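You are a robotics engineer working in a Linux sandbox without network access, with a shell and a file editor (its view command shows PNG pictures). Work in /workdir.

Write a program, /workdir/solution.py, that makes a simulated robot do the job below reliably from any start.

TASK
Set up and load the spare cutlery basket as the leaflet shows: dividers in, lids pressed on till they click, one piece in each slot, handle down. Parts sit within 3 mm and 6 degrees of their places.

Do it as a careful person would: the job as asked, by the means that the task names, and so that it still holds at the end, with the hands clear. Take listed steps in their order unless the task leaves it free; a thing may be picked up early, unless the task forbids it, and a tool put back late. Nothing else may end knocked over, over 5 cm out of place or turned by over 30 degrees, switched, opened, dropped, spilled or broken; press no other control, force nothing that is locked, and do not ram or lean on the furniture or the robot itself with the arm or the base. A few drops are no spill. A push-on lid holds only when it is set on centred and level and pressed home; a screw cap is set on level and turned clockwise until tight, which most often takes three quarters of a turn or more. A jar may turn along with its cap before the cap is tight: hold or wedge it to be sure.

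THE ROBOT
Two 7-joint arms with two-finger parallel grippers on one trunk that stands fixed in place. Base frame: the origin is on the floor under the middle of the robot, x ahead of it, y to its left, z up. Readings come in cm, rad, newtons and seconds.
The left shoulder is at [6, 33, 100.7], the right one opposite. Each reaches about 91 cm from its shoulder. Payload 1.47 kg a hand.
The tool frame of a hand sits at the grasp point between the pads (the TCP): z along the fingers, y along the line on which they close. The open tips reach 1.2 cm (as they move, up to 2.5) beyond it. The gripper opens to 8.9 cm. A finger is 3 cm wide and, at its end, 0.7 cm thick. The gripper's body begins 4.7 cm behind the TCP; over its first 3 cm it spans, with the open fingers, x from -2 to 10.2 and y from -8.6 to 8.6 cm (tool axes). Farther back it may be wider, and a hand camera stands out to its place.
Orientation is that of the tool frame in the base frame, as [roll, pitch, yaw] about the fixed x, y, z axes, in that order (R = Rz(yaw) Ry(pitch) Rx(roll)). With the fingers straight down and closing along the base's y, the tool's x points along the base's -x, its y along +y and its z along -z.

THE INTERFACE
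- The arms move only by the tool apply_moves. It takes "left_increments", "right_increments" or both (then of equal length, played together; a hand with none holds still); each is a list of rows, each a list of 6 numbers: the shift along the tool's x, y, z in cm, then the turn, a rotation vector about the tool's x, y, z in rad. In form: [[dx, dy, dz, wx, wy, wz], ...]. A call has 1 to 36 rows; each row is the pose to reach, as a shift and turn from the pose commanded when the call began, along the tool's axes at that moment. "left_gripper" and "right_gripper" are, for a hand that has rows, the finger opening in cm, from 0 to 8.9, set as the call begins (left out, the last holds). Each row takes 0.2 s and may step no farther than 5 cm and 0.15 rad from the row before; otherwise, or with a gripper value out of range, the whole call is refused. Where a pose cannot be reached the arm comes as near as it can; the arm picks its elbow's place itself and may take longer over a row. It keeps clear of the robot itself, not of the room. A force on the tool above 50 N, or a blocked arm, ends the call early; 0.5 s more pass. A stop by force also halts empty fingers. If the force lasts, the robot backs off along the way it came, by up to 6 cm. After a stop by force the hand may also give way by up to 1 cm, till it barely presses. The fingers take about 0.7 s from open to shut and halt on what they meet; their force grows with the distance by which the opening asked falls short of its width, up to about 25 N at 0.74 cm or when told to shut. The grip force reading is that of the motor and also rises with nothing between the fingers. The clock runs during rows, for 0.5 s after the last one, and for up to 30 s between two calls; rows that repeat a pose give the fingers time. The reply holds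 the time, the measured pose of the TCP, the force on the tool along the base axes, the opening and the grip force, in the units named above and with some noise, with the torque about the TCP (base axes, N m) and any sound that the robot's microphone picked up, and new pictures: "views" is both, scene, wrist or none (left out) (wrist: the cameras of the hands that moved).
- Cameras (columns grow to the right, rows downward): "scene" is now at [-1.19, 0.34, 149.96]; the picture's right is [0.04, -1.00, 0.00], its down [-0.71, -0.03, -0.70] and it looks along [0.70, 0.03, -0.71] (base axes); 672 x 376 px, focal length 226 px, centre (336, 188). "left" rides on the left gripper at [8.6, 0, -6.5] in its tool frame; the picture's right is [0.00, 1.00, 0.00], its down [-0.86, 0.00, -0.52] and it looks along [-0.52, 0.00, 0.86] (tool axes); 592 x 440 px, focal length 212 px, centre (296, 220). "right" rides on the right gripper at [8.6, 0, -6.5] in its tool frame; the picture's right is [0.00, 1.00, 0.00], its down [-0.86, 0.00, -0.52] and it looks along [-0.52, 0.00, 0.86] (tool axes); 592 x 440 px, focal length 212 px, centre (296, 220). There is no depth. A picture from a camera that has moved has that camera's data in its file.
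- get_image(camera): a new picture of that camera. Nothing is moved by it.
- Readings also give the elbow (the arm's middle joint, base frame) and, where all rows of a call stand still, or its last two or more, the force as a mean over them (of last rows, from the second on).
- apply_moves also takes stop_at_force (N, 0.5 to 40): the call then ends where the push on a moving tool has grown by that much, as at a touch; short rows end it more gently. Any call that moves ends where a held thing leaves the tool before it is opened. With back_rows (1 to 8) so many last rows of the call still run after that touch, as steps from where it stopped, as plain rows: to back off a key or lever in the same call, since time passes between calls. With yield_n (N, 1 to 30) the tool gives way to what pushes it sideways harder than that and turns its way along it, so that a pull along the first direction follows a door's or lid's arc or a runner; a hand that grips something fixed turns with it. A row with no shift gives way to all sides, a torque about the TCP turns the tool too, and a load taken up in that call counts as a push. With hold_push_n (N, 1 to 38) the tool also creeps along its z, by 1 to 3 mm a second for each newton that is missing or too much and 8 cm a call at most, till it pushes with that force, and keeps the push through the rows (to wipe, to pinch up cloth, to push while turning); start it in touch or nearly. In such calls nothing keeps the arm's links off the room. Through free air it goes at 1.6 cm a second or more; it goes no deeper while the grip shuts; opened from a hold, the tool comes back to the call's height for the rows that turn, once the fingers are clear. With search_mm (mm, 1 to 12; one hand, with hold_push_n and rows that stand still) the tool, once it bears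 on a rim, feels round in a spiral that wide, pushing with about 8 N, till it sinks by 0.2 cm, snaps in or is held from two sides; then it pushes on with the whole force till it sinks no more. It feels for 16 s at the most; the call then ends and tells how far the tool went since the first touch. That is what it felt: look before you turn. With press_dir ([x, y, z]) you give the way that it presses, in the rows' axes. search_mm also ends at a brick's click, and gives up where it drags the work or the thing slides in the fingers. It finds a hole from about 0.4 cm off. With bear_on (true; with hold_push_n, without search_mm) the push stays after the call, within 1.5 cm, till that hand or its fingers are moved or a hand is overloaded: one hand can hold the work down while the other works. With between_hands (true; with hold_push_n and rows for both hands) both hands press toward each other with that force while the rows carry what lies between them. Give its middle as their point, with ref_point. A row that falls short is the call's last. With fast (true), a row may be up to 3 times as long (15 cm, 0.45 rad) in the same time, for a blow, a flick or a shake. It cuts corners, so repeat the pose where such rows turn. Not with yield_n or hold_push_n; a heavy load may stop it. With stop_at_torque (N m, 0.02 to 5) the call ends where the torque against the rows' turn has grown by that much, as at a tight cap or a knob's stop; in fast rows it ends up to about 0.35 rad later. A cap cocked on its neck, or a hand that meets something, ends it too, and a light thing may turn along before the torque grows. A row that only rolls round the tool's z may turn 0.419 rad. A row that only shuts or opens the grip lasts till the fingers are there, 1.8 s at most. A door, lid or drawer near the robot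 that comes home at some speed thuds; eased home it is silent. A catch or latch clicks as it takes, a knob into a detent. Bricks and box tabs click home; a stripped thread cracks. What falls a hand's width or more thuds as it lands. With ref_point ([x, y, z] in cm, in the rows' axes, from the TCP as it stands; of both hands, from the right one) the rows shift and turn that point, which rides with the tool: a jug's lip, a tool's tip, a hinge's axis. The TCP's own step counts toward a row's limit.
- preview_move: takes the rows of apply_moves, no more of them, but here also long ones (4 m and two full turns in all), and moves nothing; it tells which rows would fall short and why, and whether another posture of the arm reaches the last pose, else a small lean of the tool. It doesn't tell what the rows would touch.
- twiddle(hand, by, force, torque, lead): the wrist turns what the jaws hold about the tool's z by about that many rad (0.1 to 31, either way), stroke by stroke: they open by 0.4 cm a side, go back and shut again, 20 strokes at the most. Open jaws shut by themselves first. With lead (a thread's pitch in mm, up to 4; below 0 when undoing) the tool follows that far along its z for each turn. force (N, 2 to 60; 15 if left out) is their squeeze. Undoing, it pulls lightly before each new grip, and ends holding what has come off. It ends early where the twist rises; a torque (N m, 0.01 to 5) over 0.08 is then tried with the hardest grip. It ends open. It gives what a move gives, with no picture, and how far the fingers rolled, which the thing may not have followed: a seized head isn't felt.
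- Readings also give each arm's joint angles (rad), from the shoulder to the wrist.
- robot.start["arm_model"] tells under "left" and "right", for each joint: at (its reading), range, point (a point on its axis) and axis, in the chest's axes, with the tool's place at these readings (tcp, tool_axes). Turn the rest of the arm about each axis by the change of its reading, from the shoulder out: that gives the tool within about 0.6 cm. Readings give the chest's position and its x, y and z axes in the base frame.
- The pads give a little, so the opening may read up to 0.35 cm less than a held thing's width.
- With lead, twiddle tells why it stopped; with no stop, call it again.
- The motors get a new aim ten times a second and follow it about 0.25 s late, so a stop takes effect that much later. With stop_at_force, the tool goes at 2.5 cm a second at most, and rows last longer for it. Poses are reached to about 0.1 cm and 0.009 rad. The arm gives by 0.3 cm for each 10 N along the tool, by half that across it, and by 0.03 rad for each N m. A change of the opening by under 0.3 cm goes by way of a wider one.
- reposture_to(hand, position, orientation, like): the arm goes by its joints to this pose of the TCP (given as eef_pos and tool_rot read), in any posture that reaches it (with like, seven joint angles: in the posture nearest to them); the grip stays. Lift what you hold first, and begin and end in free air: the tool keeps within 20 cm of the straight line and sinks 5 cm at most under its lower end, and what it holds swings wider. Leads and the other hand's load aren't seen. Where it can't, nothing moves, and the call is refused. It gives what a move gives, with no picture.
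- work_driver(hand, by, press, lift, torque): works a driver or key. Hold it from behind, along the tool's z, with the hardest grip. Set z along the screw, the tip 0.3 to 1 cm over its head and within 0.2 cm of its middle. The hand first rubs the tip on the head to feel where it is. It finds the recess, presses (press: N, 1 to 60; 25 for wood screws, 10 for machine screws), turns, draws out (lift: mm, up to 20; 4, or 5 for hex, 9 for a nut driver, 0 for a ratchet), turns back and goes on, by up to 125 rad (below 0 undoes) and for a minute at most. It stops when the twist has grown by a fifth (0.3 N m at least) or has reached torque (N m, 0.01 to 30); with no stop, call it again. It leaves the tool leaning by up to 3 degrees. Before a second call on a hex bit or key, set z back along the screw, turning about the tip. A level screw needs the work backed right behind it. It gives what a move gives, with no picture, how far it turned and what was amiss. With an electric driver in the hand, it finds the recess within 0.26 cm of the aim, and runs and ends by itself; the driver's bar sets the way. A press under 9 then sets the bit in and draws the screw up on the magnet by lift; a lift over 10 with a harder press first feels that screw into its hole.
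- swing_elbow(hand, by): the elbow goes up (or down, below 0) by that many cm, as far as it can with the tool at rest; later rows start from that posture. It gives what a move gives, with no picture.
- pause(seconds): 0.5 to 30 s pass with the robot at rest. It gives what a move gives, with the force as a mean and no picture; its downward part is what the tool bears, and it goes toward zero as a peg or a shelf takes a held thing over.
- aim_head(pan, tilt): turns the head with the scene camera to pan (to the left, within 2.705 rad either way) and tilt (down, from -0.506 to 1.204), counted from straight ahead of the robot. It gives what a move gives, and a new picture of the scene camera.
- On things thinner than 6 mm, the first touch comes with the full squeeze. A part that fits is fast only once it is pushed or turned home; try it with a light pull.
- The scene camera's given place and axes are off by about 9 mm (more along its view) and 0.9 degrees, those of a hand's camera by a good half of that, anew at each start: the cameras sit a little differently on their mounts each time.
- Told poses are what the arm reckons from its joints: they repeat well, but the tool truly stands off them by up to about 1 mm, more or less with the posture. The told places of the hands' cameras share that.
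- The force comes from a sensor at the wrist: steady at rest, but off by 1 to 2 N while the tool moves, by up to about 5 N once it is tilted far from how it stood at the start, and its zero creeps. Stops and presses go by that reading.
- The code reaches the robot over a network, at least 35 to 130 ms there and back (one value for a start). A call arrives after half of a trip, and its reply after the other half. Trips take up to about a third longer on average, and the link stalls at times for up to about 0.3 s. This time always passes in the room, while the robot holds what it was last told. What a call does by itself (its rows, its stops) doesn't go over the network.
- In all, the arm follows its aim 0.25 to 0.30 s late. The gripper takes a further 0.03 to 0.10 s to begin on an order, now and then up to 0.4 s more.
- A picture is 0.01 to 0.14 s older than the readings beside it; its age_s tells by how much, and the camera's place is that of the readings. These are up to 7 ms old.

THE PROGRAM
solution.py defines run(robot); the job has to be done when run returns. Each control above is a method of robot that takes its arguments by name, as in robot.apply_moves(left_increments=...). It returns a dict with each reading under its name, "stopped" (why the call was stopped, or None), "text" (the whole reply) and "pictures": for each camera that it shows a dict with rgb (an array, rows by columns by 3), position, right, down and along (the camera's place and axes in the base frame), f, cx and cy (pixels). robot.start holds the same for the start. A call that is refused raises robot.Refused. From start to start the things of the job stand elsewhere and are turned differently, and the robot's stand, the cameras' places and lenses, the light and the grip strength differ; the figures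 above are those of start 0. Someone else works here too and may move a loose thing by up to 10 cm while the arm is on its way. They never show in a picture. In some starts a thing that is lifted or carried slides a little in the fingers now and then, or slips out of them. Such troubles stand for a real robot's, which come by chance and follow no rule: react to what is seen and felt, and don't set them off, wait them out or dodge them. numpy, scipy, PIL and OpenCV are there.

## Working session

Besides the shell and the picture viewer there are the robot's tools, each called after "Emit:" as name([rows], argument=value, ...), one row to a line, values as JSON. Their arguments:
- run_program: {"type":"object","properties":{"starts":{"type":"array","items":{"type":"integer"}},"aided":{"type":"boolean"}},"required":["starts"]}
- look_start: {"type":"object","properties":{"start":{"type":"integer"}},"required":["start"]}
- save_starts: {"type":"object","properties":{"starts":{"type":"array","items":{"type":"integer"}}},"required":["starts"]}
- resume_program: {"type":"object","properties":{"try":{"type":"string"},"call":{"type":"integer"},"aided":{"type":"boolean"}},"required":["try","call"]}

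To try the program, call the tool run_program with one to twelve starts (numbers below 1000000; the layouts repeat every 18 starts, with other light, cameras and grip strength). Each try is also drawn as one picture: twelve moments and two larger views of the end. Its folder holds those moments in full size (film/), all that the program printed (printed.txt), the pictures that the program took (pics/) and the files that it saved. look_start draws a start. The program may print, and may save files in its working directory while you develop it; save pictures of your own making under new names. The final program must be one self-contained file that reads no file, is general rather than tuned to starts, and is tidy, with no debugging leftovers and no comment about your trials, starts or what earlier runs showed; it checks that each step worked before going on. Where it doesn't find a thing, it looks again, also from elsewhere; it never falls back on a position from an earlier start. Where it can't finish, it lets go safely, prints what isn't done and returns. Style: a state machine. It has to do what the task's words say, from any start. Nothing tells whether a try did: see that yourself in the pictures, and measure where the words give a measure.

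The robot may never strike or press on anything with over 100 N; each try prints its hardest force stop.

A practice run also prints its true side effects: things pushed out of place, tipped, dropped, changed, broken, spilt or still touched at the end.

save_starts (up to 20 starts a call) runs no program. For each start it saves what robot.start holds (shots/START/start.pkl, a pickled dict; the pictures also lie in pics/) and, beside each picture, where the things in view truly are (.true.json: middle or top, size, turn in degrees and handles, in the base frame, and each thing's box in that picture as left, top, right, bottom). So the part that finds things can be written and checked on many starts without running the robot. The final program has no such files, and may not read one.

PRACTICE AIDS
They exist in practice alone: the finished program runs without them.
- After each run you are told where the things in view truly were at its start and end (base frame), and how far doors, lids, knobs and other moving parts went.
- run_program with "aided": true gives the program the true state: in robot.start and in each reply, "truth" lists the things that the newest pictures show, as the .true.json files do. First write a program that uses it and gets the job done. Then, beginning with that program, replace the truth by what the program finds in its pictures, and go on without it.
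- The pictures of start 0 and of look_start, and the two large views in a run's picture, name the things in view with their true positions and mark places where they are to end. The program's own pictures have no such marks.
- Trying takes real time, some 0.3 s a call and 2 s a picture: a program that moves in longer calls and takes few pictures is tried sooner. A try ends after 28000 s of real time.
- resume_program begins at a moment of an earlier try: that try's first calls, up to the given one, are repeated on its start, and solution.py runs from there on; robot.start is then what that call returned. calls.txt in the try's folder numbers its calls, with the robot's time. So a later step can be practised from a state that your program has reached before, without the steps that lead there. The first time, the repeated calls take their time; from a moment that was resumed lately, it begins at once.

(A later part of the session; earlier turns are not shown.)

```bash
cd /workdir && wc -l src/* dev/* && cat src/a_head.py src/b_model.py
```

```text
   115 src/a_head.py
   227 src/b_model.py
   279 src/c_vision.py
   194 src/d_arm.py
    82 src/e_bench.py
   409 src/f_job.py
    58 dev/ba.py
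    98 dev/base0.py
     6 dev/build.py
    77 dev/edge0.py
    68 dev/edge1.py
   116 dev/hooks.py
    56 dev/kin.py
    29 dev/lib.py
    27 dev/meas.py
    20 dev/mont.py
    17 dev/pm.py
     6 dev/t1.py
    11 dev/t2.py
    14 dev/t3.py
    14 dev/t4.py
    17 dev/t5.py
    21 dev/t6.py
    13 dev/t7.py
     9 dev/vm.py
  1983 total
"""Set up and load the spare cutlery basket: dividers, lids, then the cutlery bay by bay.

Lengths are in cm.  A pose is a 4 x 4 matrix, in the base frame unless its name says otherwise.
"""
from collections import namedtuple
from enum import Enum, auto

import cv2
import numpy as np
from scipy.optimize import least_squares
from scipy.spatial.transform import Rotation


# ---------------------------------------------------------------- poses and boxes

Box = namedtuple("Box", "pose half")


def pose_of(place, axes):
    pose = np.eye(4)
    pose[:3, :3], pose[:3, 3] = axes, place
    return pose


def shift(x=0.0, y=0.0, z=0.0):
    return pose_of((x, y, z), np.eye(3))


def turn(axis, degrees):
    return pose_of((0, 0, 0), Rotation.from_euler(axis, degrees, degrees=True).as_matrix())


def nudge(step):
    """The pose for a shift and a rotation vector (six numbers)."""
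    return pose_of(step[:3], Rotation.from_rotvec(step[3:6]).as_matrix())


def inverse(pose):
    return pose_of(-pose[:3, 3] @ pose[:3, :3], pose[:3, :3].T)


def step_between(first, second):
    """Shift and rotation vector from one pose to another, along the axes of the first."""
    change = inverse(first) @ second
    return np.r_[change[:3, 3], Rotation.from_matrix(change[:3, :3]).as_rotvec()]


def apart(first, second):
    """Distance and angle (degrees) between two poses."""
    step = step_between(first, second)
    return np.linalg.norm(step[:3]), np.degrees(np.linalg.norm(step[3:]))


def placed(pose, points):
    return np.asarray(points, float) @ pose[:3, :3].T + pose[:3, 3]


def raised(pose, height):
    return shift(z=height) @ pose


def heading(pose):
    return np.degrees(np.arctan2(pose[1, 0], pose[0, 0]))


def levelled(pose, z):
    """The same place and heading, level at the height z."""
    return shift(*pose[:2, 3], z) @ turn("z", heading(pose))


def unit(vectors):
    return vectors / (np.linalg.norm(vectors, axis=-1, keepdims=True) + 1e-9)


def box(xs, ys, zs):
    spans = np.array([xs, ys, zs], float)
    return Box(shift(*spans.mean(1)), np.abs(spans[:, 1] - spans[:, 0]) / 2)


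def boxes_at(pose, boxes, margin=0.0):
    return [Box(pose @ one.pose, one.half + margin) for one in boxes]


def hidden(eye, points, boxes):
    """Which points have a box between them and the eye."""
    covered = np.zeros(len(points), bool)
    for one in boxes:
        start = placed(inverse(one.pose), eye)
        ray = (points - eye) @ one.pose[:3, :3] + 1e-9
        ends = np.array([(-one.half - start) / ray, (one.half - start) / ray])
        enter, leave = ends.min(0).max(1), ends.max(0).min(1)
        covered |= (enter < leave) & (enter < 0.99) & (leave > 0)
    return covered


def clearance(points, boxes):
    """The least distance from any point to any box, negative inside."""
    least = 99.0
    for one in boxes:
        out = np.abs(placed(inverse(one.pose), points)) - one.half
        gaps = np.linalg.norm(np.maximum(out, 0), axis=1) + np.minimum(out.max(1), 0)
        least = min(least, gaps.min())
    return least


def skin(boxes, spacing=0.8):
    """Points spread over the faces of some boxes."""
    points = []
    for one in boxes:
        ticks = [np.linspace(-half, half, int(2 * half / spacing) + 2) for half in one.half]
        grid = np.stack(np.meshgrid(*ticks), -1).reshape(-1, 3)
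        points.append(placed(one.pose, grid[np.isclose(np.abs(grid), one.half).any(1)]))
    return np.vstack(points)


# ---------------------------------------------------------------- the parts and the hand

MAT_Z, MAT_THICKNESS = 74.8, 0.8

# Points on the edges of a part, each with the edge's direction, the way out of the part and the
# depth of the side wall below it.
Edges = namedtuple("Edges", "points along out wall")


def joined(parts):
    return Edges(*(np.concatenate(column) for column in zip(*parts)))


def edge(start, end, out, count, wall=0.0):
    start, end = np.array(start, float), np.array(end, float)
    points = start + (np.arange(count)[:, None] + 0.5) / count * (end - start)
    return Edges(points, np.tile(unit(end - start), (count, 1)),
                 np.tile(np.array(out, float), (count, 1)), np.full(count, wall))


def rectangle(x, half_x, half_y, z, counts, wall, hole=False):
    """The edges of a level face or hole, short of its corners."""
    way, long_x, long_y = -1 if hole else 1, half_x - 0.12, half_y - 0.12
    sides = []
    for side in (1, -1):
        at_x, at_y = x + side * half_x, side * half_y
        sides.append(edge((x - long_x, at_y, z), (x + long_x, at_y, z), (0, way * side, 0), counts[0], wall))
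        sides.append(edge((at_x, -long_y, z), (at_x, long_y, z), (way * side, 0, 0), counts[1], wall))
    return joined(sides)


def outline(solid, rounding, eye):
    """The silhouette of a box with rounded edges, as seen from the eye."""
    core, sides = solid.half - rounding, []
    for axis in range(3):
        across = [other for other in range(3) if other != axis]
        for signs in ((1, 1), (1, -1), (-1, 1), (-1, -1)):
            corner = np.zeros(3)
            corner[across] = signs
            middle, along = solid.pose[:3, 3] + corner * core, np.eye(3)[axis]
            out = unit(np.cross(along, middle - eye))
            out = out if out @ corner > 0 else -out
            if (out * corner)[across].min() >= 0:
                middle, half = middle + rounding * out, along * (core[axis] - 0.08)
                sides.append(edge(middle - half, middle + half, out, 24 if core[axis] > 2 else 9))
    return joined(sides)


def within(x, y, half_x, half_y):
    return (np.abs(x) <= half_x) & (np.abs(y) <= half_y)


def finger_tip(opening):
    """How far the fingers end beyond the TCP; they swing on links."""
    return np.sqrt(5.5 ** 2 - (opening / 2 - 0.9) ** 2) - 3.0


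def hand_boxes(opening):
    """Body, camera, fingers and links, in the tool frame."""
    tip, gap = finger_tip(opening), opening / 2
    knuckle_y, knuckle_z = 5.1 + 1.05 * gap - 0.06 * gap ** 2, -4.0 - 0.3 * gap - 0.075 * gap ** 2
    boxes = [box((-2.3, 2.7), (-5.1, 5.1), (-17, -4.8)), box((-5.5, -2.3), (-1.8, 1.8), (-12.3, -8)),
             box((7.2, 10.6), (-2.2, 2.2), (-10, -6.6)), box((2.7, 7.2), (-0.8, 0.8), (-12.5, -9))]
    for side in (1, -1):
        boxes += [box((-1.5, 1.5), (side * gap, side * (gap + 0.7)), (tip - 1.2, tip)),
                  box((-1.5, 1.5), (side * gap, side * (gap + 1.4)), (tip - 4.9, tip - 1.2)),
                  box((-1.3, 1.3), (side * gap, side * (gap + 2.9)), (tip - 7.2, tip - 4.9)),
                  box((-0.7, 0.7), (side * (gap + 2), side * knuckle_y), (knuckle_z - 2, knuckle_z + 0.65))]
    return boxes


def hand_over(x, z, lean, depth=2.45):
    """A tool pose whose axis runs down through (x, 0, z), depth beyond the TCP.

    The fingers close along y and point toward +x by lean degrees; the camera is on the +x side.
    """
    return shift(x, 0, z) @ turn("y", -lean) @ turn("x", 180) @ shift(z=-depth)


def corner_drop(lean):
    """How far a leaning finger's lower corner lies below the middle of its tip."""
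    return 1.5 * abs(np.sin(np.radians(lean)))


# A way to hold a part: the tool's pose in the part's frame, and how much less it is liked.
Grip = namedtuple("Grip", "tool dislike")

# Each kind of part below tells its colour (tint), its solid boxes, the edges to look for from an
# eye, and the grips that suit it where it lies.  A grey part's pattern is 1 on its pale top face,
# which lies at the height top, and -1 on what is darker beside it.


class Basket:
    """Its frame lies under its middle, with x away from the robot and y toward its handle."""

    name, tint = "basket", "grey"
    floor, top = 0.4, 7.9
    bays, grooves = (9.0, 3.0, -3.0, -9.0), (6.0, 0.0, -6.0)
    body = [box((-6.55, 6.55), (-12.47, 12.47), (0, top)), box((-3.1, 3.1), (12.47, 14.9), (6.0, 7.4))]

    def __init__(self):
        self.boxes = [box((side * 5.75, side * 6.25), (y - 0.6, y + 0.6), (self.top, self.top + 0.7))
                      for side in (1, -1) for y in self.bays]
        ledge, end = self.top, self.top - 0.23
        self.rim = joined([one for side in (1, -1) for one in (
            edge((side * 6.55, -12.2, ledge), (side * 6.55, 12.2, ledge), (side, 0, 0), 60, 0.5),
            edge((side * 5.17, -11.7, ledge), (side * 5.17, 11.7, ledge), (-side, 0, 0), 50, 7.0),
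            edge((-4.9, side * 12.47, end), (4.9, side * 12.47, end), (0, side, 0), 30, 0.8),
            edge((-4.9, side * 11.97, end), (4.9, side * 11.97, end), (0, -side, 0), 20, 7.0))])

    def edges(self, eye):
        return self.rim

    def pattern(self, x, y):
        rim = within(x, y, 6.4, 12.3) & ~within(x, y, 5.3, 11.8)
        return 1.0 * rim - (within(x, y, 7.9, 13.6) & ~within(x, y, 6.8, 12.7))


class Divider:
    """Its frame lies under its middle, with x along it."""

    name, tint = "divider", "grey"
    top, width, opening = 7.3, 0.4, 2.4
    boxes = [box((-5.1, 5.1), (-0.2, 0.2), (0, top))]
    holder = [box((side * 3.0, side * 5.2), (-0.7, 0.7), (0, 1.5)) for side in (1, -1)]

    def edges(self, eye):
        return rectangle(0, 5.1, 0.2, self.top, (24, 8), self.top)

    def pattern(self, x, y):
        return 1.0 * within(x, y, 5.0, 0.14) - (within(x, y, 6.2, 0.75) & ~within(x, y, 5.3, 0.35))

    def grips(self, pose):
        return [Grip(hand_over(x, self.top - 2.3, lean), dislike)
                for x, lean, dislike in ((0.0, 15, 0.0), (-1.0, 28, 0.4))]


class Lid:
    """Its frame lies under its middle, with x along it; a block stands at each end."""

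    name, tint = "lid", "grey"
    top, width, opening = 0.8, 2.8, 4.4
    slots = (3.25, 0.0, -3.25)
    boxes = [box((-5.25, 5.25), (-2.85, 2.85), (0, top)),
             box((5.25, 6.7), (-1.4, 1.4), (0, 2.2)), box((-6.7, -5.25), (-1.4, 1.4), (0, 2.2))]
    holder = []

    def edges(self, eye):
        return joined([rectangle(0, 5.25, 2.85, self.top, (22, 16), self.top)]
                      + [rectangle(x, 0.575, 0.825, self.top, (4, 6), self.top, hole=True) for x in self.slots]
                      + [rectangle(x, 0.725, 1.4, 2.2, (3, 5), 2.2) for x in (5.97, -5.97)])

    def pattern(self, x, y):
        from_slot = np.min([np.abs(x - slot) for slot in self.slots], 0)
        plate = within(x, y, 5.1, 2.65) & ~within(from_slot, y, 0.7, 0.95)
        beside = within(x, y, 5.0, 4.0) & (np.abs(y) > 3.4)
        return 1.0 * plate - (beside | within(from_slot, y, 0.45, 0.7))

    def grips(self, pose):
        return [Grip(hand_over(-6.5, z, lean), dislike)
                for z, lean, dislike in ((1.3, 20, 0.0), (1.25, 30, 0.4), (1.3, 8, 0.5))]


class Piece:
    """A kind of cutlery.  Its frame lies at the handle's end, x toward the head, z out of the hollow.

    The head is widest at head_at, and bulges below the handle by bulge.
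    """

    width, opening, half_thickness, on_rails = 1.35, 2.8, 0.45, 1.4

    def __init__(self, name, tint, length, handle, head_width, head_at, bulge):
        self.name, self.tint, self.length, self.handle = name, tint, length, handle
        self.head_width, self.head_at = head_width, head_at
        thick, half = self.half_thickness, head_width / 2
        tip = 0.65 * half if bulge else half
        self.boxes = [box((0, handle), (-self.width / 2, self.width / 2), (-thick, thick)),
                      box((handle, length - 1.0), (-half, half), (-thick - bulge, thick)),
                      box((length - 1.0, length), (-tip, tip), (-thick, thick))]
        self.holder = [box((x - 0.3, x + 0.3), (-2.7, 2.7), (-self.on_rails, -thick)) for x in (1.3, handle + 0.7)]

    def edges(self, eye):
        return outline(self.boxes[0], 0.15, eye)

    def grips(self, pose):
        """By the handle, with the camera toward the head or away from it, just clear of the mat."""
        lowest = np.clip(MAT_Z + 0.15 - placed(pose, (4, 0, 0))[2], -0.95, -0.3)
        return [Grip(shift(x) @ turn("z", way) @ hand_over(0, lowest + corner_drop(lean), lean), dislike)
                for x, way, lean, dislike in ((3.8, 0, 28, 0.0), (4.0, 180, 0, 0.3), (4.0, 180, -15, 0.6))]

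    def head_grips(self):
        """Across the head, leaning so that the piece can be stood on its handle from above."""
        return [Grip(turn("z", 180) @ hand_over(-self.head_at, 0, lean, depth=1.0), dislike)
                for lean, dislike in ((55, 0.0), (45, 0.5), (37, 1.2))]


BASKET, DIVIDER, LID = Basket(), Divider(), Lid()


class Assembly:
    """The basket with lids on it, at these poses in its frame."""

    tint = "grey"

    def __init__(self, lids):
        self.boxes = BASKET.boxes + [one for lid in lids for one in boxes_at(lid, LID.boxes)]
        flat = LID.edges(None)
        self.all = joined([BASKET.rim] + [flat._replace(points=placed(lid, flat.points)) for lid in lids])

    def edges(self, eye):
        return self.all


# One kind for each bay, from the basket's handle on.
PIECES = (Piece("dinner fork", "blue", 19.6, 10.5, 2.5, 17.9, 0.0),
          Piece("soup spoon", "red", 19.0, 10.5, 3.6, 16.3, 0.3),
          Piece("cake fork", "yellow", 15.2, 9.6, 1.9, 14.0, 0.0),
          Piece("coffee spoon", "green", 14.8, 9.6, 2.5, 12.7, 0.1))

# The leaflet's steps in their order; place is in the basket's frame.  Each bay is filled from the back.
Step = namedtuple("Step", "label kind place")
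STEPS = ([Step(f"divider {index + 1}", DIVIDER, shift(0, y, BASKET.floor)) for index, y in enumerate(BASKET.grooves)]
         + [Step(f"lid {index + 1}", LID, shift(0, y, BASKET.top)) for index, y in enumerate(BASKET.bays)]
         + [Step(f"{piece.name} {index + 1}", piece, shift(x, y, BASKET.floor) @ turn("y", -90))
            for piece, y in zip(PIECES, BASKET.bays) for index, x in enumerate(LID.slots)])
```

```bash
cd /workdir && cat src/c_vision.py
```

```text
# ---------------------------------------------------------------- seeing

# Weights of red, green and blue that bring a colour out against the brown mat and the wood.
TINTS = {"grey": (-0.5, 0, 1), "blue": (-0.5, 0, 0.5), "red": (0.45, -1, 0.55), "yellow": (-0.45, 1, -0.55),
         "green": (-0.45, 1, -0.55), "orange": (0.5, 0, -0.5)}
# The middle and half width of a colour's hues (degrees), and its least saturation.
HUES = {"blue": (224, 26, 0.30), "red": (-3, 15, 0.28), "yellow": (54, 13, 0.52), "green": (122, 44, 0.20)}

# A part's pose, and the share of its edges in view that the picture bears out.
Fit = namedtuple("Fit", "pose share")


class View:
    """A picture of a hand camera, with the camera's and the tool's pose."""

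    def __init__(self, picture, tool, opening, correction):
        axes = np.array([picture["right"], picture["down"], picture["along"]], float).T
        self.told = pose_of(picture["position"], Rotation.from_matrix(axes).as_matrix())
        self.camera, self.tool = self.told @ correction, tool
        self.focal, self.centre = picture["f"], np.array([picture["cx"], picture["cy"]]) - 0.5
        rgb = np.asarray(picture["rgb"], np.float32)
        self.rgb = cv2.GaussianBlur(rgb, (0, 0), 0.7)
        self.sharp = cv2.cvtColor(self.rgb, cv2.COLOR_RGB2YCrCb)
        self.hand = boxes_at(tool, [one for one in hand_boxes(opening) if one.pose[0, 3] < 2], 0.15)

    def project(self, points, camera=None):
        local = placed(inverse(self.camera if camera is None else camera), points)
        return local[..., :2] / np.maximum(local[..., 2:], 0.01) * self.focal + self.centre

    def on_level(self, pixels, z):
        """Where the rays through some pixels meet the level z."""
        rays = np.c_[(pixels - self.centre) / self.focal, np.ones(len(pixels))] @ self.camera[:3, :3].T
        return self.camera[:3, 3] + rays * (z - self.camera[2, 3]) / np.minimum(rays[:, 2:], -1e-3)

    def shows(self, points, boxes=(), camera=None):
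        """Which points are in the picture, with neither the hand nor these boxes before them."""
        camera = self.camera if camera is None else camera
        pixels = self.project(points, camera)
        inside = (pixels > 3).all(1) & (pixels < np.array(self.rgb.shape[1::-1]) - 4).all(1)
        return inside & ~hidden(camera[:3, 3], points, self.hand + list(boxes))

    def tint(self, name):
        return self.rgb @ np.array(TINTS[name], np.float32)

    def tint_at(self, name, points):
        return sample(self.tint(name), self.project(points)[None])[0]

    def coloured(self, name):
        """The pixels that have a handle's colour."""
        middle, width, least = HUES[name]
        red, green, blue = cv2.split(self.rgb)
        hue = np.degrees(np.arctan2(3 ** 0.5 * (green - blue), 2 * red - green - blue))
        saturation = np.ptp(self.rgb, axis=2) / (self.rgb.max(2) + 10)
        amount = self.tint(name) * ((np.abs((hue - middle + 180) % 360 - 180) < width) & (saturation > least))
        return amount > np.maximum(0.35 * cv2.dilate(amount, np.ones((9, 9))), 11)


def sample(image, pixels):
    pixels = pixels.astype(np.float32)
    return cv2.remap(image, pixels[..., 0], pixels[..., 1], cv2.INTER_CUBIC, borderMode=cv2.BORDER_REPLICATE)


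def drops_across(image, pixels, normals, reach):
    """Offsets along each normal, in quarter pixels, and by how much the image falls there."""
    offsets = np.arange(-reach - 0.5, reach + 0.51, 0.25)
    line = pixels[:, None] + offsets[:, None] * normals[:, None]
    sideways = (normals[:, ::-1] * (0.7, -0.7))[:, None]
    profile = (sample(image, line - sideways) + sample(image, line) + sample(image, line + sideways)) / 3
    return offsets[2:-2], profile[:, :-4] - profile[:, 4:]


def lock_on(image, pixels, normals, reach):
    """Offsets along the normals for the shift, turn and scale that best lay the edges on the image."""
    offsets, drops = drops_across(image, pixels, normals, 2 * reach)
    drops = np.clip(cv2.GaussianBlur(drops, (0, 0), sigmaX=3, sigmaY=0.01), -4, 12)
    arms = pixels - pixels.mean(0)
    arms /= np.sqrt((arms ** 2).sum(1).mean())
    effects = np.c_[normals, (arms[:, ::-1] * (1, -1) * normals).sum(1), (arms * normals).sum(1)]
    best, size = np.zeros(4), reach
    for count in (2 * int(reach / 1.5) + 1, 7):
        wide, narrow = np.linspace(-size, size, count), np.linspace(-size, size, 7) * (0.4 if size > 2 else 1)
        tries = best + np.stack(np.meshgrid(wide, wide, narrow, narrow), -1).reshape(-1, 4)
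        columns = np.clip(np.rint((tries @ effects.T - offsets[0]) * 4).astype(int), 0, len(offsets) - 1)
        scores = drops[np.arange(len(pixels)), columns].mean(1) - 0.02 * np.linalg.norm(tries, axis=1)
        best, size = tries[scores.argmax()], 1.5
    return effects @ best


def match_edges(view, camera, pose, kind, screens, reach):
    """Look for a part's edges in a picture: widely by its colour, or closely by sharp contrast.

    Gives the points found (part's frame), their pixels and normals, and how many were looked for.
    """
    edges = kind.edges(placed(inverse(pose), camera[:3, 3]))

    def seen(points):
        return view.project(placed(pose, points), camera)

    pixels = seen(edges.points)
    normals = unit(seen(edges.points + 0.01 * edges.along) - pixels)[:, ::-1] * (1, -1)
    normals *= np.sign(((seen(edges.points + 0.01 * edges.out) - pixels) * normals).sum(1))[:, None]
    beside = placed(pose, edges.points + 0.08 * edges.out + (0, 0, 0.03))
    own = boxes_at(pose, kind.boxes) if kind.tint == "grey" else []
    usable = view.shows(beside, list(screens) + own, camera)
    wall = ((seen(edges.points - edges.wall[:, None] * (0, 0, 1)) - pixels) * normals).sum(1)
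    if reach < 2:
        usable &= (wall < 0.4) | (wall > 2.5)
    points, pixels, normals = edges.points[usable], pixels[usable], normals[usable]
    if len(points) < 12:
        return points[:0], pixels[:0], normals[:0], len(edges.points)
    if reach < 2:
        offsets, drops = drops_across(view.sharp, pixels, normals, reach)
        strength, least = np.linalg.norm(drops, axis=2), 4.0
    else:
        tint = view.tint(kind.tint)
        pixels = pixels + normals * lock_on(tint, pixels, normals, reach)[:, None]
        offsets, strength = drops_across(tint, pixels, normals, 2.0)
        least = 2.5
    peak = strength[:, 1:-1].argmax(1) + 1
    before, top, after = (strength[np.arange(len(peak)), peak + step] for step in (-1, 0, 1))
    found = (top >= before) & (top >= after) & (top > least)
    offset = offsets[peak] + 0.125 * (before - after) / np.minimum(before - 2 * top + after, -1e-6)
    return points[found], (pixels + normals * offset[:, None])[found], normals[found], len(points)


def fit_edges(views, arrange, kind, spread, screens, reach, start=0.0):
    """Find the numbers for which a part's edges lie on those in the pictures.

    arrange(view, numbers) gives the camera's and the part's pose; spread is how far each number may
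    lie from zero.  Gives the numbers and, for each view, the share of the edge points that agree.
    """
    scaled = start / spread
    for radius in (reach, 3.0, 1.6, 1.3):
        matches = [match_edges(view, *arrange(view, scaled * spread), kind, screens, radius) for view in views]
        weight = 0.13 * np.sqrt(sum(len(match[0]) for match in matches) / len(views) + 1)

        def misses(values):
            gaps = []
            for view, (points, pixels, normals, _) in zip(views, matches):
                camera, pose = arrange(view, values * spread)
                gaps.append(((view.project(placed(pose, points), camera) - pixels) * normals).sum(1))
            return gaps

        def softened(values):
            gaps = np.concatenate(misses(values))
            return np.r_[gaps / (1 + (gaps / 0.4) ** 2) ** 0.25, weight * values]

        scaled = least_squares(softened, scaled, max_nfev=25).x
    shares = [(np.abs(gaps) < 0.9).sum() / match[3] for gaps, match in zip(misses(scaled), matches)]
    return scaled * spread, shares


def in_radians(spread):
    return np.r_[spread[:3], np.radians(spread[3:])]


def refine(views, pose, kind, spread, screens=(), reach=8.0, pivot=np.eye(4)):
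    """Fit a part's pose to pictures; spread is in cm and degrees, along the pivot's axes in the part.

    Every camera but the first may stand a little off its place.
    """
    def arrange(view, numbers):
        offsets = np.r_[0, 0, 0, numbers[6:]].reshape(-1, 3)
        return view.camera @ shift(*offsets[views.index(view)]), pose @ pivot @ nudge(numbers) @ inverse(pivot)

    spread = np.r_[in_radians(spread), [0.1] * 3 * (len(views) - 1)]
    numbers, shares = fit_edges(views, arrange, kind, spread, screens, reach)
    return Fit(arrange(views[0], numbers)[1], shares[0])


def calibrate(views, basket):
    """How a camera truly sits on its mount, and the basket's pose, from several views of the rim."""
    def arrange(view, numbers):
        return view.told @ nudge(numbers), basket @ nudge(numbers[6:])

    spread = np.r_[in_radians((0.7, 0.7, 1.2, 1, 1, 1)), in_radians((0.7, 0.7, 0.02, 0.01, 0.01, 1))]
    numbers, shares = np.zeros(12), [0.0]
    for count in range(1, len(views) + 1):
        numbers, shares = fit_edges(views[:count], arrange, BASKET, spread, (), 18.0 if count == 1 else 10.0, numbers)
    return nudge(numbers), Fit(arrange(views[0], numbers)[1], min(shares))


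def scan(view, kind, centre, size, headings):
    """Where a grey part's pattern lies in a stretch of the table, as (likeness, pose), best first."""
    cell = 0.15 if kind is DIVIDER else 0.25
    xs, ys = (middle + np.arange(-half, half, cell) for middle, half in zip(centre, size))
    points = np.stack([*np.meshgrid(xs, ys, indexing="ij"), np.full((len(xs), len(ys)), MAT_Z + kind.top)], -1)
    coarse = points[::3, ::3]
    open_to_view = view.shows(coarse.reshape(-1, 3)).reshape(coarse.shape[:2]).astype(np.float32)
    mask = cv2.resize(open_to_view, points.shape[1::-1], interpolation=cv2.INTER_NEAREST)
    image = sample(view.tint("grey"), view.project(points)) * mask
    across, along = np.meshgrid(*[np.arange(-15, 15.01, cell)] * 2)
    best, best_heading = np.full(image.shape, -1.0), np.zeros(image.shape)

    def summed(picture, kernel):
        return cv2.filter2D(picture, -1, kernel, borderType=cv2.BORDER_CONSTANT)

    for degrees in headings:
        cos, sin = np.cos(np.radians(degrees)), np.sin(np.radians(degrees))
        signs = kind.pattern(cos * along + sin * across, cos * across - sin * along)
        border = int(min(np.argwhere(signs).min(), len(signs) - 1 - np.argwhere(signs).max()))
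        signs = signs[border:len(signs) - border, border:len(signs) - border]
        means, spreads, cover = [], 0.0, 1.0
        for kernel in ((signs > 0), (signs < 0)):
            kernel = (kernel / kernel.sum()).astype(np.float32)
            seen = np.maximum(summed(mask, kernel), 1e-3)
            means.append(summed(image, kernel) / seen)
            spreads = spreads + np.maximum(summed(image ** 2, kernel) / seen - means[-1] ** 2, 0)
            cover = np.minimum(cover, seen)
        contrast = means[0] - means[1]
        likeness = np.where(cover > 0.6, contrast / np.sqrt(contrast ** 2 + 2 * spreads + 100), -1)
        best_heading[likeness > best] = degrees
        best = np.maximum(best, likeness)
    peaks = np.argwhere((best > 0.4) & (best == cv2.dilate(best, np.ones((int(3 / cell) + 1,) * 2))))
    found = [(best[i, j], shift(xs[i], ys[j], MAT_Z) @ turn("z", best_heading[i, j])) for i, j in peaks]
    return sorted(found, key=lambda one: -one[0])


def find_basket(view, centre):
    """The basket's pose, with y toward its orange handle, or None."""
    for likeness, pose in scan(view, BASKET, centre, (30, 45), range(-88, 92, 4))[:3]:
        fit = refine([view], pose, BASKET, (1, 1, 0.7, 1, 1, 3))
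        if likeness > 0.55 and fit.share > 0.6:
            both = [levelled(fit.pose, MAT_Z) @ turn("z", way) for way in (0, 180)]
            handle = [(x, y, 6.9) for x in (-1.5, 0, 1.5) for y in np.arange(13.4, 15.3, 0.3)]
            return max(both, key=lambda one: np.percentile(view.tint_at("orange", placed(one, handle)), 80))
    return None


def find_handles(view, piece):
    """Rough poses of the pieces of one kind that lie on the table, by the colour of their handles."""
    z = MAT_Z + piece.on_rails
    count, labels = cv2.connectedComponents(view.coloured(piece.tint).astype(np.uint8))
    poses = []
    for label in 1 + np.flatnonzero(np.bincount(labels.ravel(), minlength=count)[1:] > 60):
        points = view.on_level(np.argwhere(labels == label)[:, ::-1].astype(float), z)[:, :2]
        along, across = np.linalg.eigh(np.cov(points.T))[1].T[::-1]
        (start, end), (left, right) = (np.percentile(points @ axis, (0.5, 99.5)) for axis in (along, across))
        if 0.8 < (end - start) / piece.handle < 1.2 and 0.7 < right - left < 2.6:
            middle = along * (start + end) / 2 + across * (left + right) / 2
            poses.append(shift(*middle, z) @ turn("z", np.degrees(np.arctan2(along[1], along[0])))
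                         @ shift(-piece.handle / 2))
    return poses


def head_likeness(view, piece, pose):
    """How much greyer the place of the head is than the table just beside it."""
    def greyness(across):
        lengths = np.linspace(piece.handle + 0.4, piece.head_at, 16)
        points = placed(pose, [(x, side * across, 0) for x in lengths for side in (1, -1)])
        red, _, blue = sample(view.rgb, view.project(points)[None])[0].T
        return np.where(view.shows(points), (blue - red) / (blue + red + 20), np.nan)

    gain = greyness(0.12) - greyness(piece.head_width / 2 + 0.5)
    return np.nanmedian(gain) if np.isfinite(gain).sum() > 8 else 0.04


def find_parts(view, kind, centre, size, basket):
    """The poses of the loose parts of one kind in a stretch of the table, the surest first."""
    screens, fits = boxes_at(basket, BASKET.body), []
    if kind in PIECES:
        for pose in find_handles(view, kind):
            fit = refine([view], pose, kind, (1, 1, 0.6, 2, 3, 5), screens, 5.0, shift(kind.handle / 2))
            both = (fit.pose, fit.pose @ shift(kind.handle) @ turn("z", 180))
            fits.append(Fit(max(both, key=lambda one: head_likeness(view, kind, one)), fit.share))
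    else:
        step, least, spread = (6, 0.75, (1, 1, 0.5, 3, 3, 6)) if kind is LID else (3, 0.5, (1, 1, 0.05, 0.1, 0.3, 3))
        for likeness, pose in scan(view, kind, centre, size, range(0, 180, step))[:12]:
            if likeness > least and clearance(placed(pose, [(0, 0, 1)]), screens) > 1:
                fits.append(refine([view], pose, kind, spread, screens, 4.0))
    poses = []
    for pose, share in sorted(fits, key=lambda fit: -fit.share):
        middle = placed(pose, [kind.boxes[0].pose[:3, 3]])
        taken = [one for other in poses for one in boxes_at(other, kind.boxes)]
        if share > 0.6 and (np.abs(middle[0, :2] - centre) < size).all() and clearance(middle, screens + taken) > 0.5:
            poses.append(pose)
    return poses
```

```bash
cd /workdir && cat src/d_arm.py src/e_bench.py
```

```text
# ---------------------------------------------------------------- moving

class Trouble(Exception):
    """A step did not go as planned."""


class Part:
    """One part: its kind, and its pose on the table or, while it is held, in the tool frame."""

    def __init__(self, kind, pose):
        self.kind, self.pose = kind, pose

    def boxes(self, frame=np.eye(4), margin=0.0):
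        return boxes_at(frame @ self.pose, self.kind.boxes, margin)


class Linkage:
    """An arm's joints: where they put the tool, and which angles suit a pose best."""

    # The easy range of each joint, the strain per radian beyond it, and the strain per radian within.
    EASY = np.array([(-1.4, -0.9, -1.0, 1.15, -1.5, -0.9, -2.5), (1.4, 1.3, 1.0, 2.7, 1.5, 1.8, 2.5)])
    BEYOND = np.array((1.0, 1.0, 1.0, 3.3, 1.0, 2.0, 3.0))
    WITHIN = np.array((0.05, 0.05, 0.45, 0.0, 0.3, 0.05, 0.1))
    SEEDS = np.array([(0, 0.3, 0, 1.7, swivel, bend, roll) for swivel, bend in ((0, 1), (1.3, 0.6), (-1.3, 0.6))
                      for roll in (-2, 0, 2)], float)

    def __init__(self, model, chest):
        self.rest, self.limits = np.array(model["at"]), np.array(model["range"]).T + ((0.12,), (-0.12,))
        self.limits[0, 3] = 0.7
        self.points = placed(chest, model["point"])
        self.axes = unit(np.array(model["axis"])) @ chest[:3, :3].T
        self.tool = chest @ pose_of(model["tcp"], np.transpose(model["tool_axes"]))

    def forward(self, angles):
        """For each row of angles: the tool's pose, and each joint's point and axis."""
        frames, points, axes = np.tile(np.eye(4), (len(angles), 1, 1)), [], []
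        for point, axis, change in zip(self.points, self.axes, (angles - self.rest).T):
            points.append(frames[:, :3, :3] @ point + frames[:, :3, 3])
            axes.append(frames[:, :3, :3] @ axis)
            joint = np.tile(np.eye(4), (len(angles), 1, 1))
            joint[:, :3, :3] = Rotation.from_rotvec(change[:, None] * axis).as_matrix()
            joint[:, :3, 3] = point - joint[:, :3, :3] @ point
            frames = frames @ joint
        return frames @ self.tool, np.stack(points, 1), np.stack(axes, 1)

    def solve(self, goals, angles, ease=(3.0,) * 22):
        """From these angles on, reach each goal, easing the joints on the way; gives angles and strains."""
        for weight in (*ease, *[0.003] * 8):
            tools, points, axes = self.forward(angles)
            twist = Rotation.from_matrix(goals[:, :3, :3] @ tools[:, :3, :3].transpose(0, 2, 1)).as_rotvec()
            miss = np.c_[goals[:, :3, 3] - tools[:, :3, 3], 20 * twist]
            effect = np.concatenate([np.cross(axes, tools[:, None, :3, 3] - points), 20 * axes], 2)
            beyond = angles - np.clip(angles, *self.EASY)
            slope = self.BEYOND ** 2 * beyond + self.WITHIN ** 2 * angles
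            stiffness = weight * (self.BEYOND ** 2 * (beyond != 0) + self.WITHIN ** 2) + 1
            step = np.linalg.solve(effect @ effect.transpose(0, 2, 1) + stiffness[:, None] * np.eye(7),
                                   effect @ miss[..., None] - weight * slope[..., None])[..., 0]
            angles = np.clip(angles + step / np.maximum(np.abs(step).max(1, keepdims=True) / 0.4, 1), *self.limits)
        strains = ((self.BEYOND * beyond) ** 2 + (self.WITHIN * angles) ** 2).sum(1)
        return angles, np.where(np.linalg.norm(miss, axis=1) < 0.15, strains, np.inf)

    def postures(self, goals):
        """For each goal, the angles and strains of the postures that the seeds lead to."""
        angles, strains = self.solve(np.repeat(goals, len(self.SEEDS), 0), np.tile(self.SEEDS, (len(goals), 1)))
        return angles.reshape(len(goals), -1, 7), strains.reshape(len(goals), -1)

    def strains(self, goals):
        """How hard each goal is to reach: about 0 if easy, over 2 if awkward, infinite if out of reach."""
        return self.postures(goals)[1].min(1)


class Link:
    """The robot's controls, and the newest readings."""

    def __init__(self, robot):
        self.robot, self.readings = robot, dict(robot.start)

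    def call(self, control, **arguments):
        try:
            reply = getattr(self.robot, control)(**arguments)
        except self.robot.Refused as refusal:
            raise Trouble(f"{control} was refused: {refusal}") from None
        self.readings.update(reply)
        return reply


class Arm:
    """One arm, with its camera and what it holds."""

    def __init__(self, link, side):
        readings = link.readings
        self.link, self.side, self.sign = link, side, 1 if side == "left" else -1
        self.linkage = Linkage(readings["arm_model"][side],
                               pose_of(readings["chest position"], np.transpose(readings["chest axes"])))
        self.correction, self.load, self.heard = np.eye(4), None, ""

    def reading(self, name):
        return np.array(self.link.readings[f"{self.side}_{name}"], float)

    @property
    def pose(self):
        return pose_of(self.reading("eef_pos"), Rotation.from_euler("xyz", self.reading("tool_rot")).as_matrix())

    @property
    def opening(self):
        return float(self.reading("gripper_width"))

    def boxes(self):
        """The hand and what it holds, in the tool frame."""
        return hand_boxes(self.opening) + (self.load.boxes() if self.load else [])

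    def holding_at(self, pose):
        """The tool's pose that brings the load to this pose."""
        return pose @ inverse(self.load.pose)

    def look(self):
        picture = self.link.call("get_image", camera=self.side)["pictures"][self.side]
        return View(picture, self.pose, self.opening, self.correction)

    def order(self, control, **arguments):
        """Give an order that moves the arm; tells whether a force stopped it."""
        reply = self.link.call(control, **arguments)
        self.heard += reply["text"]
        if "left the tool" in reply["text"] or (self.load and self.opening < 0.15):
            self.load = None
            raise Trouble("the part slipped out of the fingers")
        if "out of reach" in reply["text"]:
            raise Trouble(f"the {self.side} arm fell short")
        if reply["stopped"] and "stop_at_force" not in arguments:
            raise Trouble(f"the {self.side} arm was stopped: {reply['stopped']}")
        return bool(reply["stopped"])

    def move(self, *legs, grip=None, limit=None):
        """Go straight to each (pose, cm per row) in turn; tells whether a touch of limit N ended it."""
        waypoints = [self.pose]
        for goal, pace in legs:
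            start, step = waypoints[-1], step_between(waypoints[-1], goal)
            count = int(max(np.linalg.norm(step[:3]) / pace, np.linalg.norm(step[3:]) / 0.1)) + 1
            waypoints += [start @ nudge(step * (index + 1) / count) for index in range(count)]
        waypoints = waypoints[1:] + waypoints[-1:]
        options = {"stop_at_force": limit} if limit else {}
        if grip is not None:
            options[f"{self.side}_gripper"] = grip
        for first in range(0, len(waypoints), 36):
            options[f"{self.side}_increments"] = [step_between(self.pose, pose).tolist()
                                                  for pose in waypoints[first:first + 36]]
            if self.order("apply_moves", **options):
                return True
        return False

    def open(self, opening):
        self.load = None
        if abs(self.opening - opening) > 0.3:
            self.move(grip=opening)

    def close(self, load, width):
        """Shut the fingers on a part of this width."""
        self.move(grip=0.0)
        if not max(width - 0.4, 0.2) < self.opening < width + 0.3:
            raise Trouble(f"the fingers did not get hold of the {load.kind.name}")
        self.load = load

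    def travel(self, goal, obstacles):
        """Swing by the joints to a pose, rising first and arriving from above as far as need be."""
        ups = [(0, 0), (0, 5), (5, 0), (5, 5), (10, 0), (10, 5), (5, 10), (10, 10), (16, 5), (16, 10), (22, 10), (22, 18)]
        starts = np.array([raised(self.pose, rise) for rise, _ in ups])
        ends = np.array([raised(goal, fall) for _, fall in ups])
        now = np.tile(self.reading("joint angles"), (len(ups), 1))
        firsts, first_strains = self.linkage.solve(starts, now, ease=(0.003,) * 6)
        choices, strains = self.linkage.postures(np.array([goal]))
        choice = np.argmin(strains[0] + 0.12 * np.abs(choices[0] - now[0]).max(1))
        lasts, last_strains = self.linkage.solve(ends, np.tile(choices[0, choice], (len(ups), 1)), ease=(3.0,) * 4)
        points = skin(self.boxes(), 1.5)

        def room(tools):
            return clearance(np.vstack([placed(tool, points) for tool in tools]), obstacles)

        for index, (rise, fall) in enumerate(ups):
            if np.isinf(last_strains[index]) or (rise and np.isinf(first_strains[index])):
                continue
            swing = self.linkage.forward(np.linspace(firsts[index], lasts[index], 24))[0]
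            needed = min(3.0, room(swing[:1]) - 0.2, room(swing[-1:]) - 0.2)
            if needed < 1.0 or room(swing) < needed:
                continue
            if rise:
                self.move((starts[index], 3.5))
            self.order("reposture_to", hand=self.side, position=ends[index][:3, 3].tolist(), like=lasts[index].tolist(),
                       orientation=Rotation.from_matrix(goal[:3, :3]).as_euler("xyz").tolist())
            if fall:
                self.move((goal, 3.0))
            return
        raise Trouble(f"the {self.side} arm found no free way")


# ---------------------------------------------------------------- what is known of the table

TABLE = box((25, 130), (-90, 90), (MAT_Z - 10, MAT_Z))
# The room that the leaflet may take up, in the frame of the basket as first found.
LEAFLET = box((10.5, 45), (-35, 35), (0, 27))


def camera_at(place, way, lean):
    """The tool's pose that puts its camera at a place, toward the heading way and leaning that way."""
    return shift(*place) @ turn("z", way) @ hand_over(0, 0, lean, depth=0) @ shift(-8.6, 0, 6.5)


def middle_of(part):
    return placed(part.pose, part.kind.boxes[0].pose[:3, 3])


def settled(pose):
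    """A part's measured pose, taken as level unless it clearly tilts."""
    return pose if pose[2, 2] < np.cos(np.radians(3.5)) else levelled(pose, pose[2, 3])


class Bench:
    """The basket, the parts that are in it and those that are loose, as last seen."""

    def __init__(self):
        self.basket = self.home = self.front = None
        self.loose, self.holders, self.fitted = [], [], []

    def obstacles(self, but=None):
        """Everything on the table but one loose part."""
        if self.basket is None:
            return [box((25, 130), (-90, 90), (MAT_Z, MAT_Z + 12))]
        boxes = self.holders + boxes_at(self.home, [LEAFLET]) + boxes_at(self.basket, BASKET.body)
        boxes += [one for part in self.fitted for one in part.boxes(self.basket)]
        return boxes + [one for part in self.loose if part is not but for one in part.boxes()]

    def note_loose(self, parts):
        """Take these for the loose parts; the first ones seen also tell where the stands and rails are."""
        self.loose = sorted(parts, key=lambda part: -part.pose[1, 3])
        if self.front is None:
            self.holders = [one for part in parts for one in boxes_at(settled(part.pose), part.kind.holder)]
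            dividers = [part.pose[:3, 3] for part in parts if part.kind is DIVIDER]
            self.front = shift(*np.median(dividers or [placed(self.basket, (-16, 0, 0))], axis=0))

    def standing(self, frame):
        """The boxes of the cutlery that stands in the basket."""
        return [one for part in self.fitted if part.kind in PIECES for one in part.boxes(frame)]

    def sight_basket(self, view, screens=()):
        """The basket's pose as this picture shows it."""
        assembly = Assembly([part.pose for part in self.fitted if part.kind is LID])
        screens = list(screens) + self.standing(self.basket)
        fit = refine([view], self.basket, assembly, (0.5, 0.5, 0.15, 0.3, 0.3, 2), screens, 10.0, shift(z=BASKET.top))
        if fit.share < 0.5:
            raise Trouble("the basket is not where it was")
        self.basket = levelled(fit.pose @ shift(z=BASKET.top), MAT_Z)
        return levelled(fit.pose @ shift(z=BASKET.top), fit.pose[2, 3])


def crowding(points, obstacles, wanted):
    """A cost for points that come nearer to something than wanted; infinite where they touch."""
    room = clearance(points, obstacles)
    return 3 * max(1 - room / wanted, 0) if room > 0 else np.inf


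def reach_costs(arm, tools, rise):
    """The arm's strain at each tool pose and that much above it, whichever is more."""
    goals = np.array([(tool, raised(tool, rise)) for tool in tools])
    return arm.linkage.strains(goals.reshape(-1, 4, 4)).reshape(-1, 2).max(1)


def grip_costs(arm, pose, grips):
    """How well the arm can hold a part at this pose with each grip."""
    return reach_costs(arm, [pose @ grip.tool for grip in grips], 10) + [grip.dislike for grip in grips]


def cheapest(options, costs, aim):
    if not np.isfinite(costs).any():
        raise Trouble(f"there is no way to {aim}")
    return options[int(np.argmin(costs))]
```

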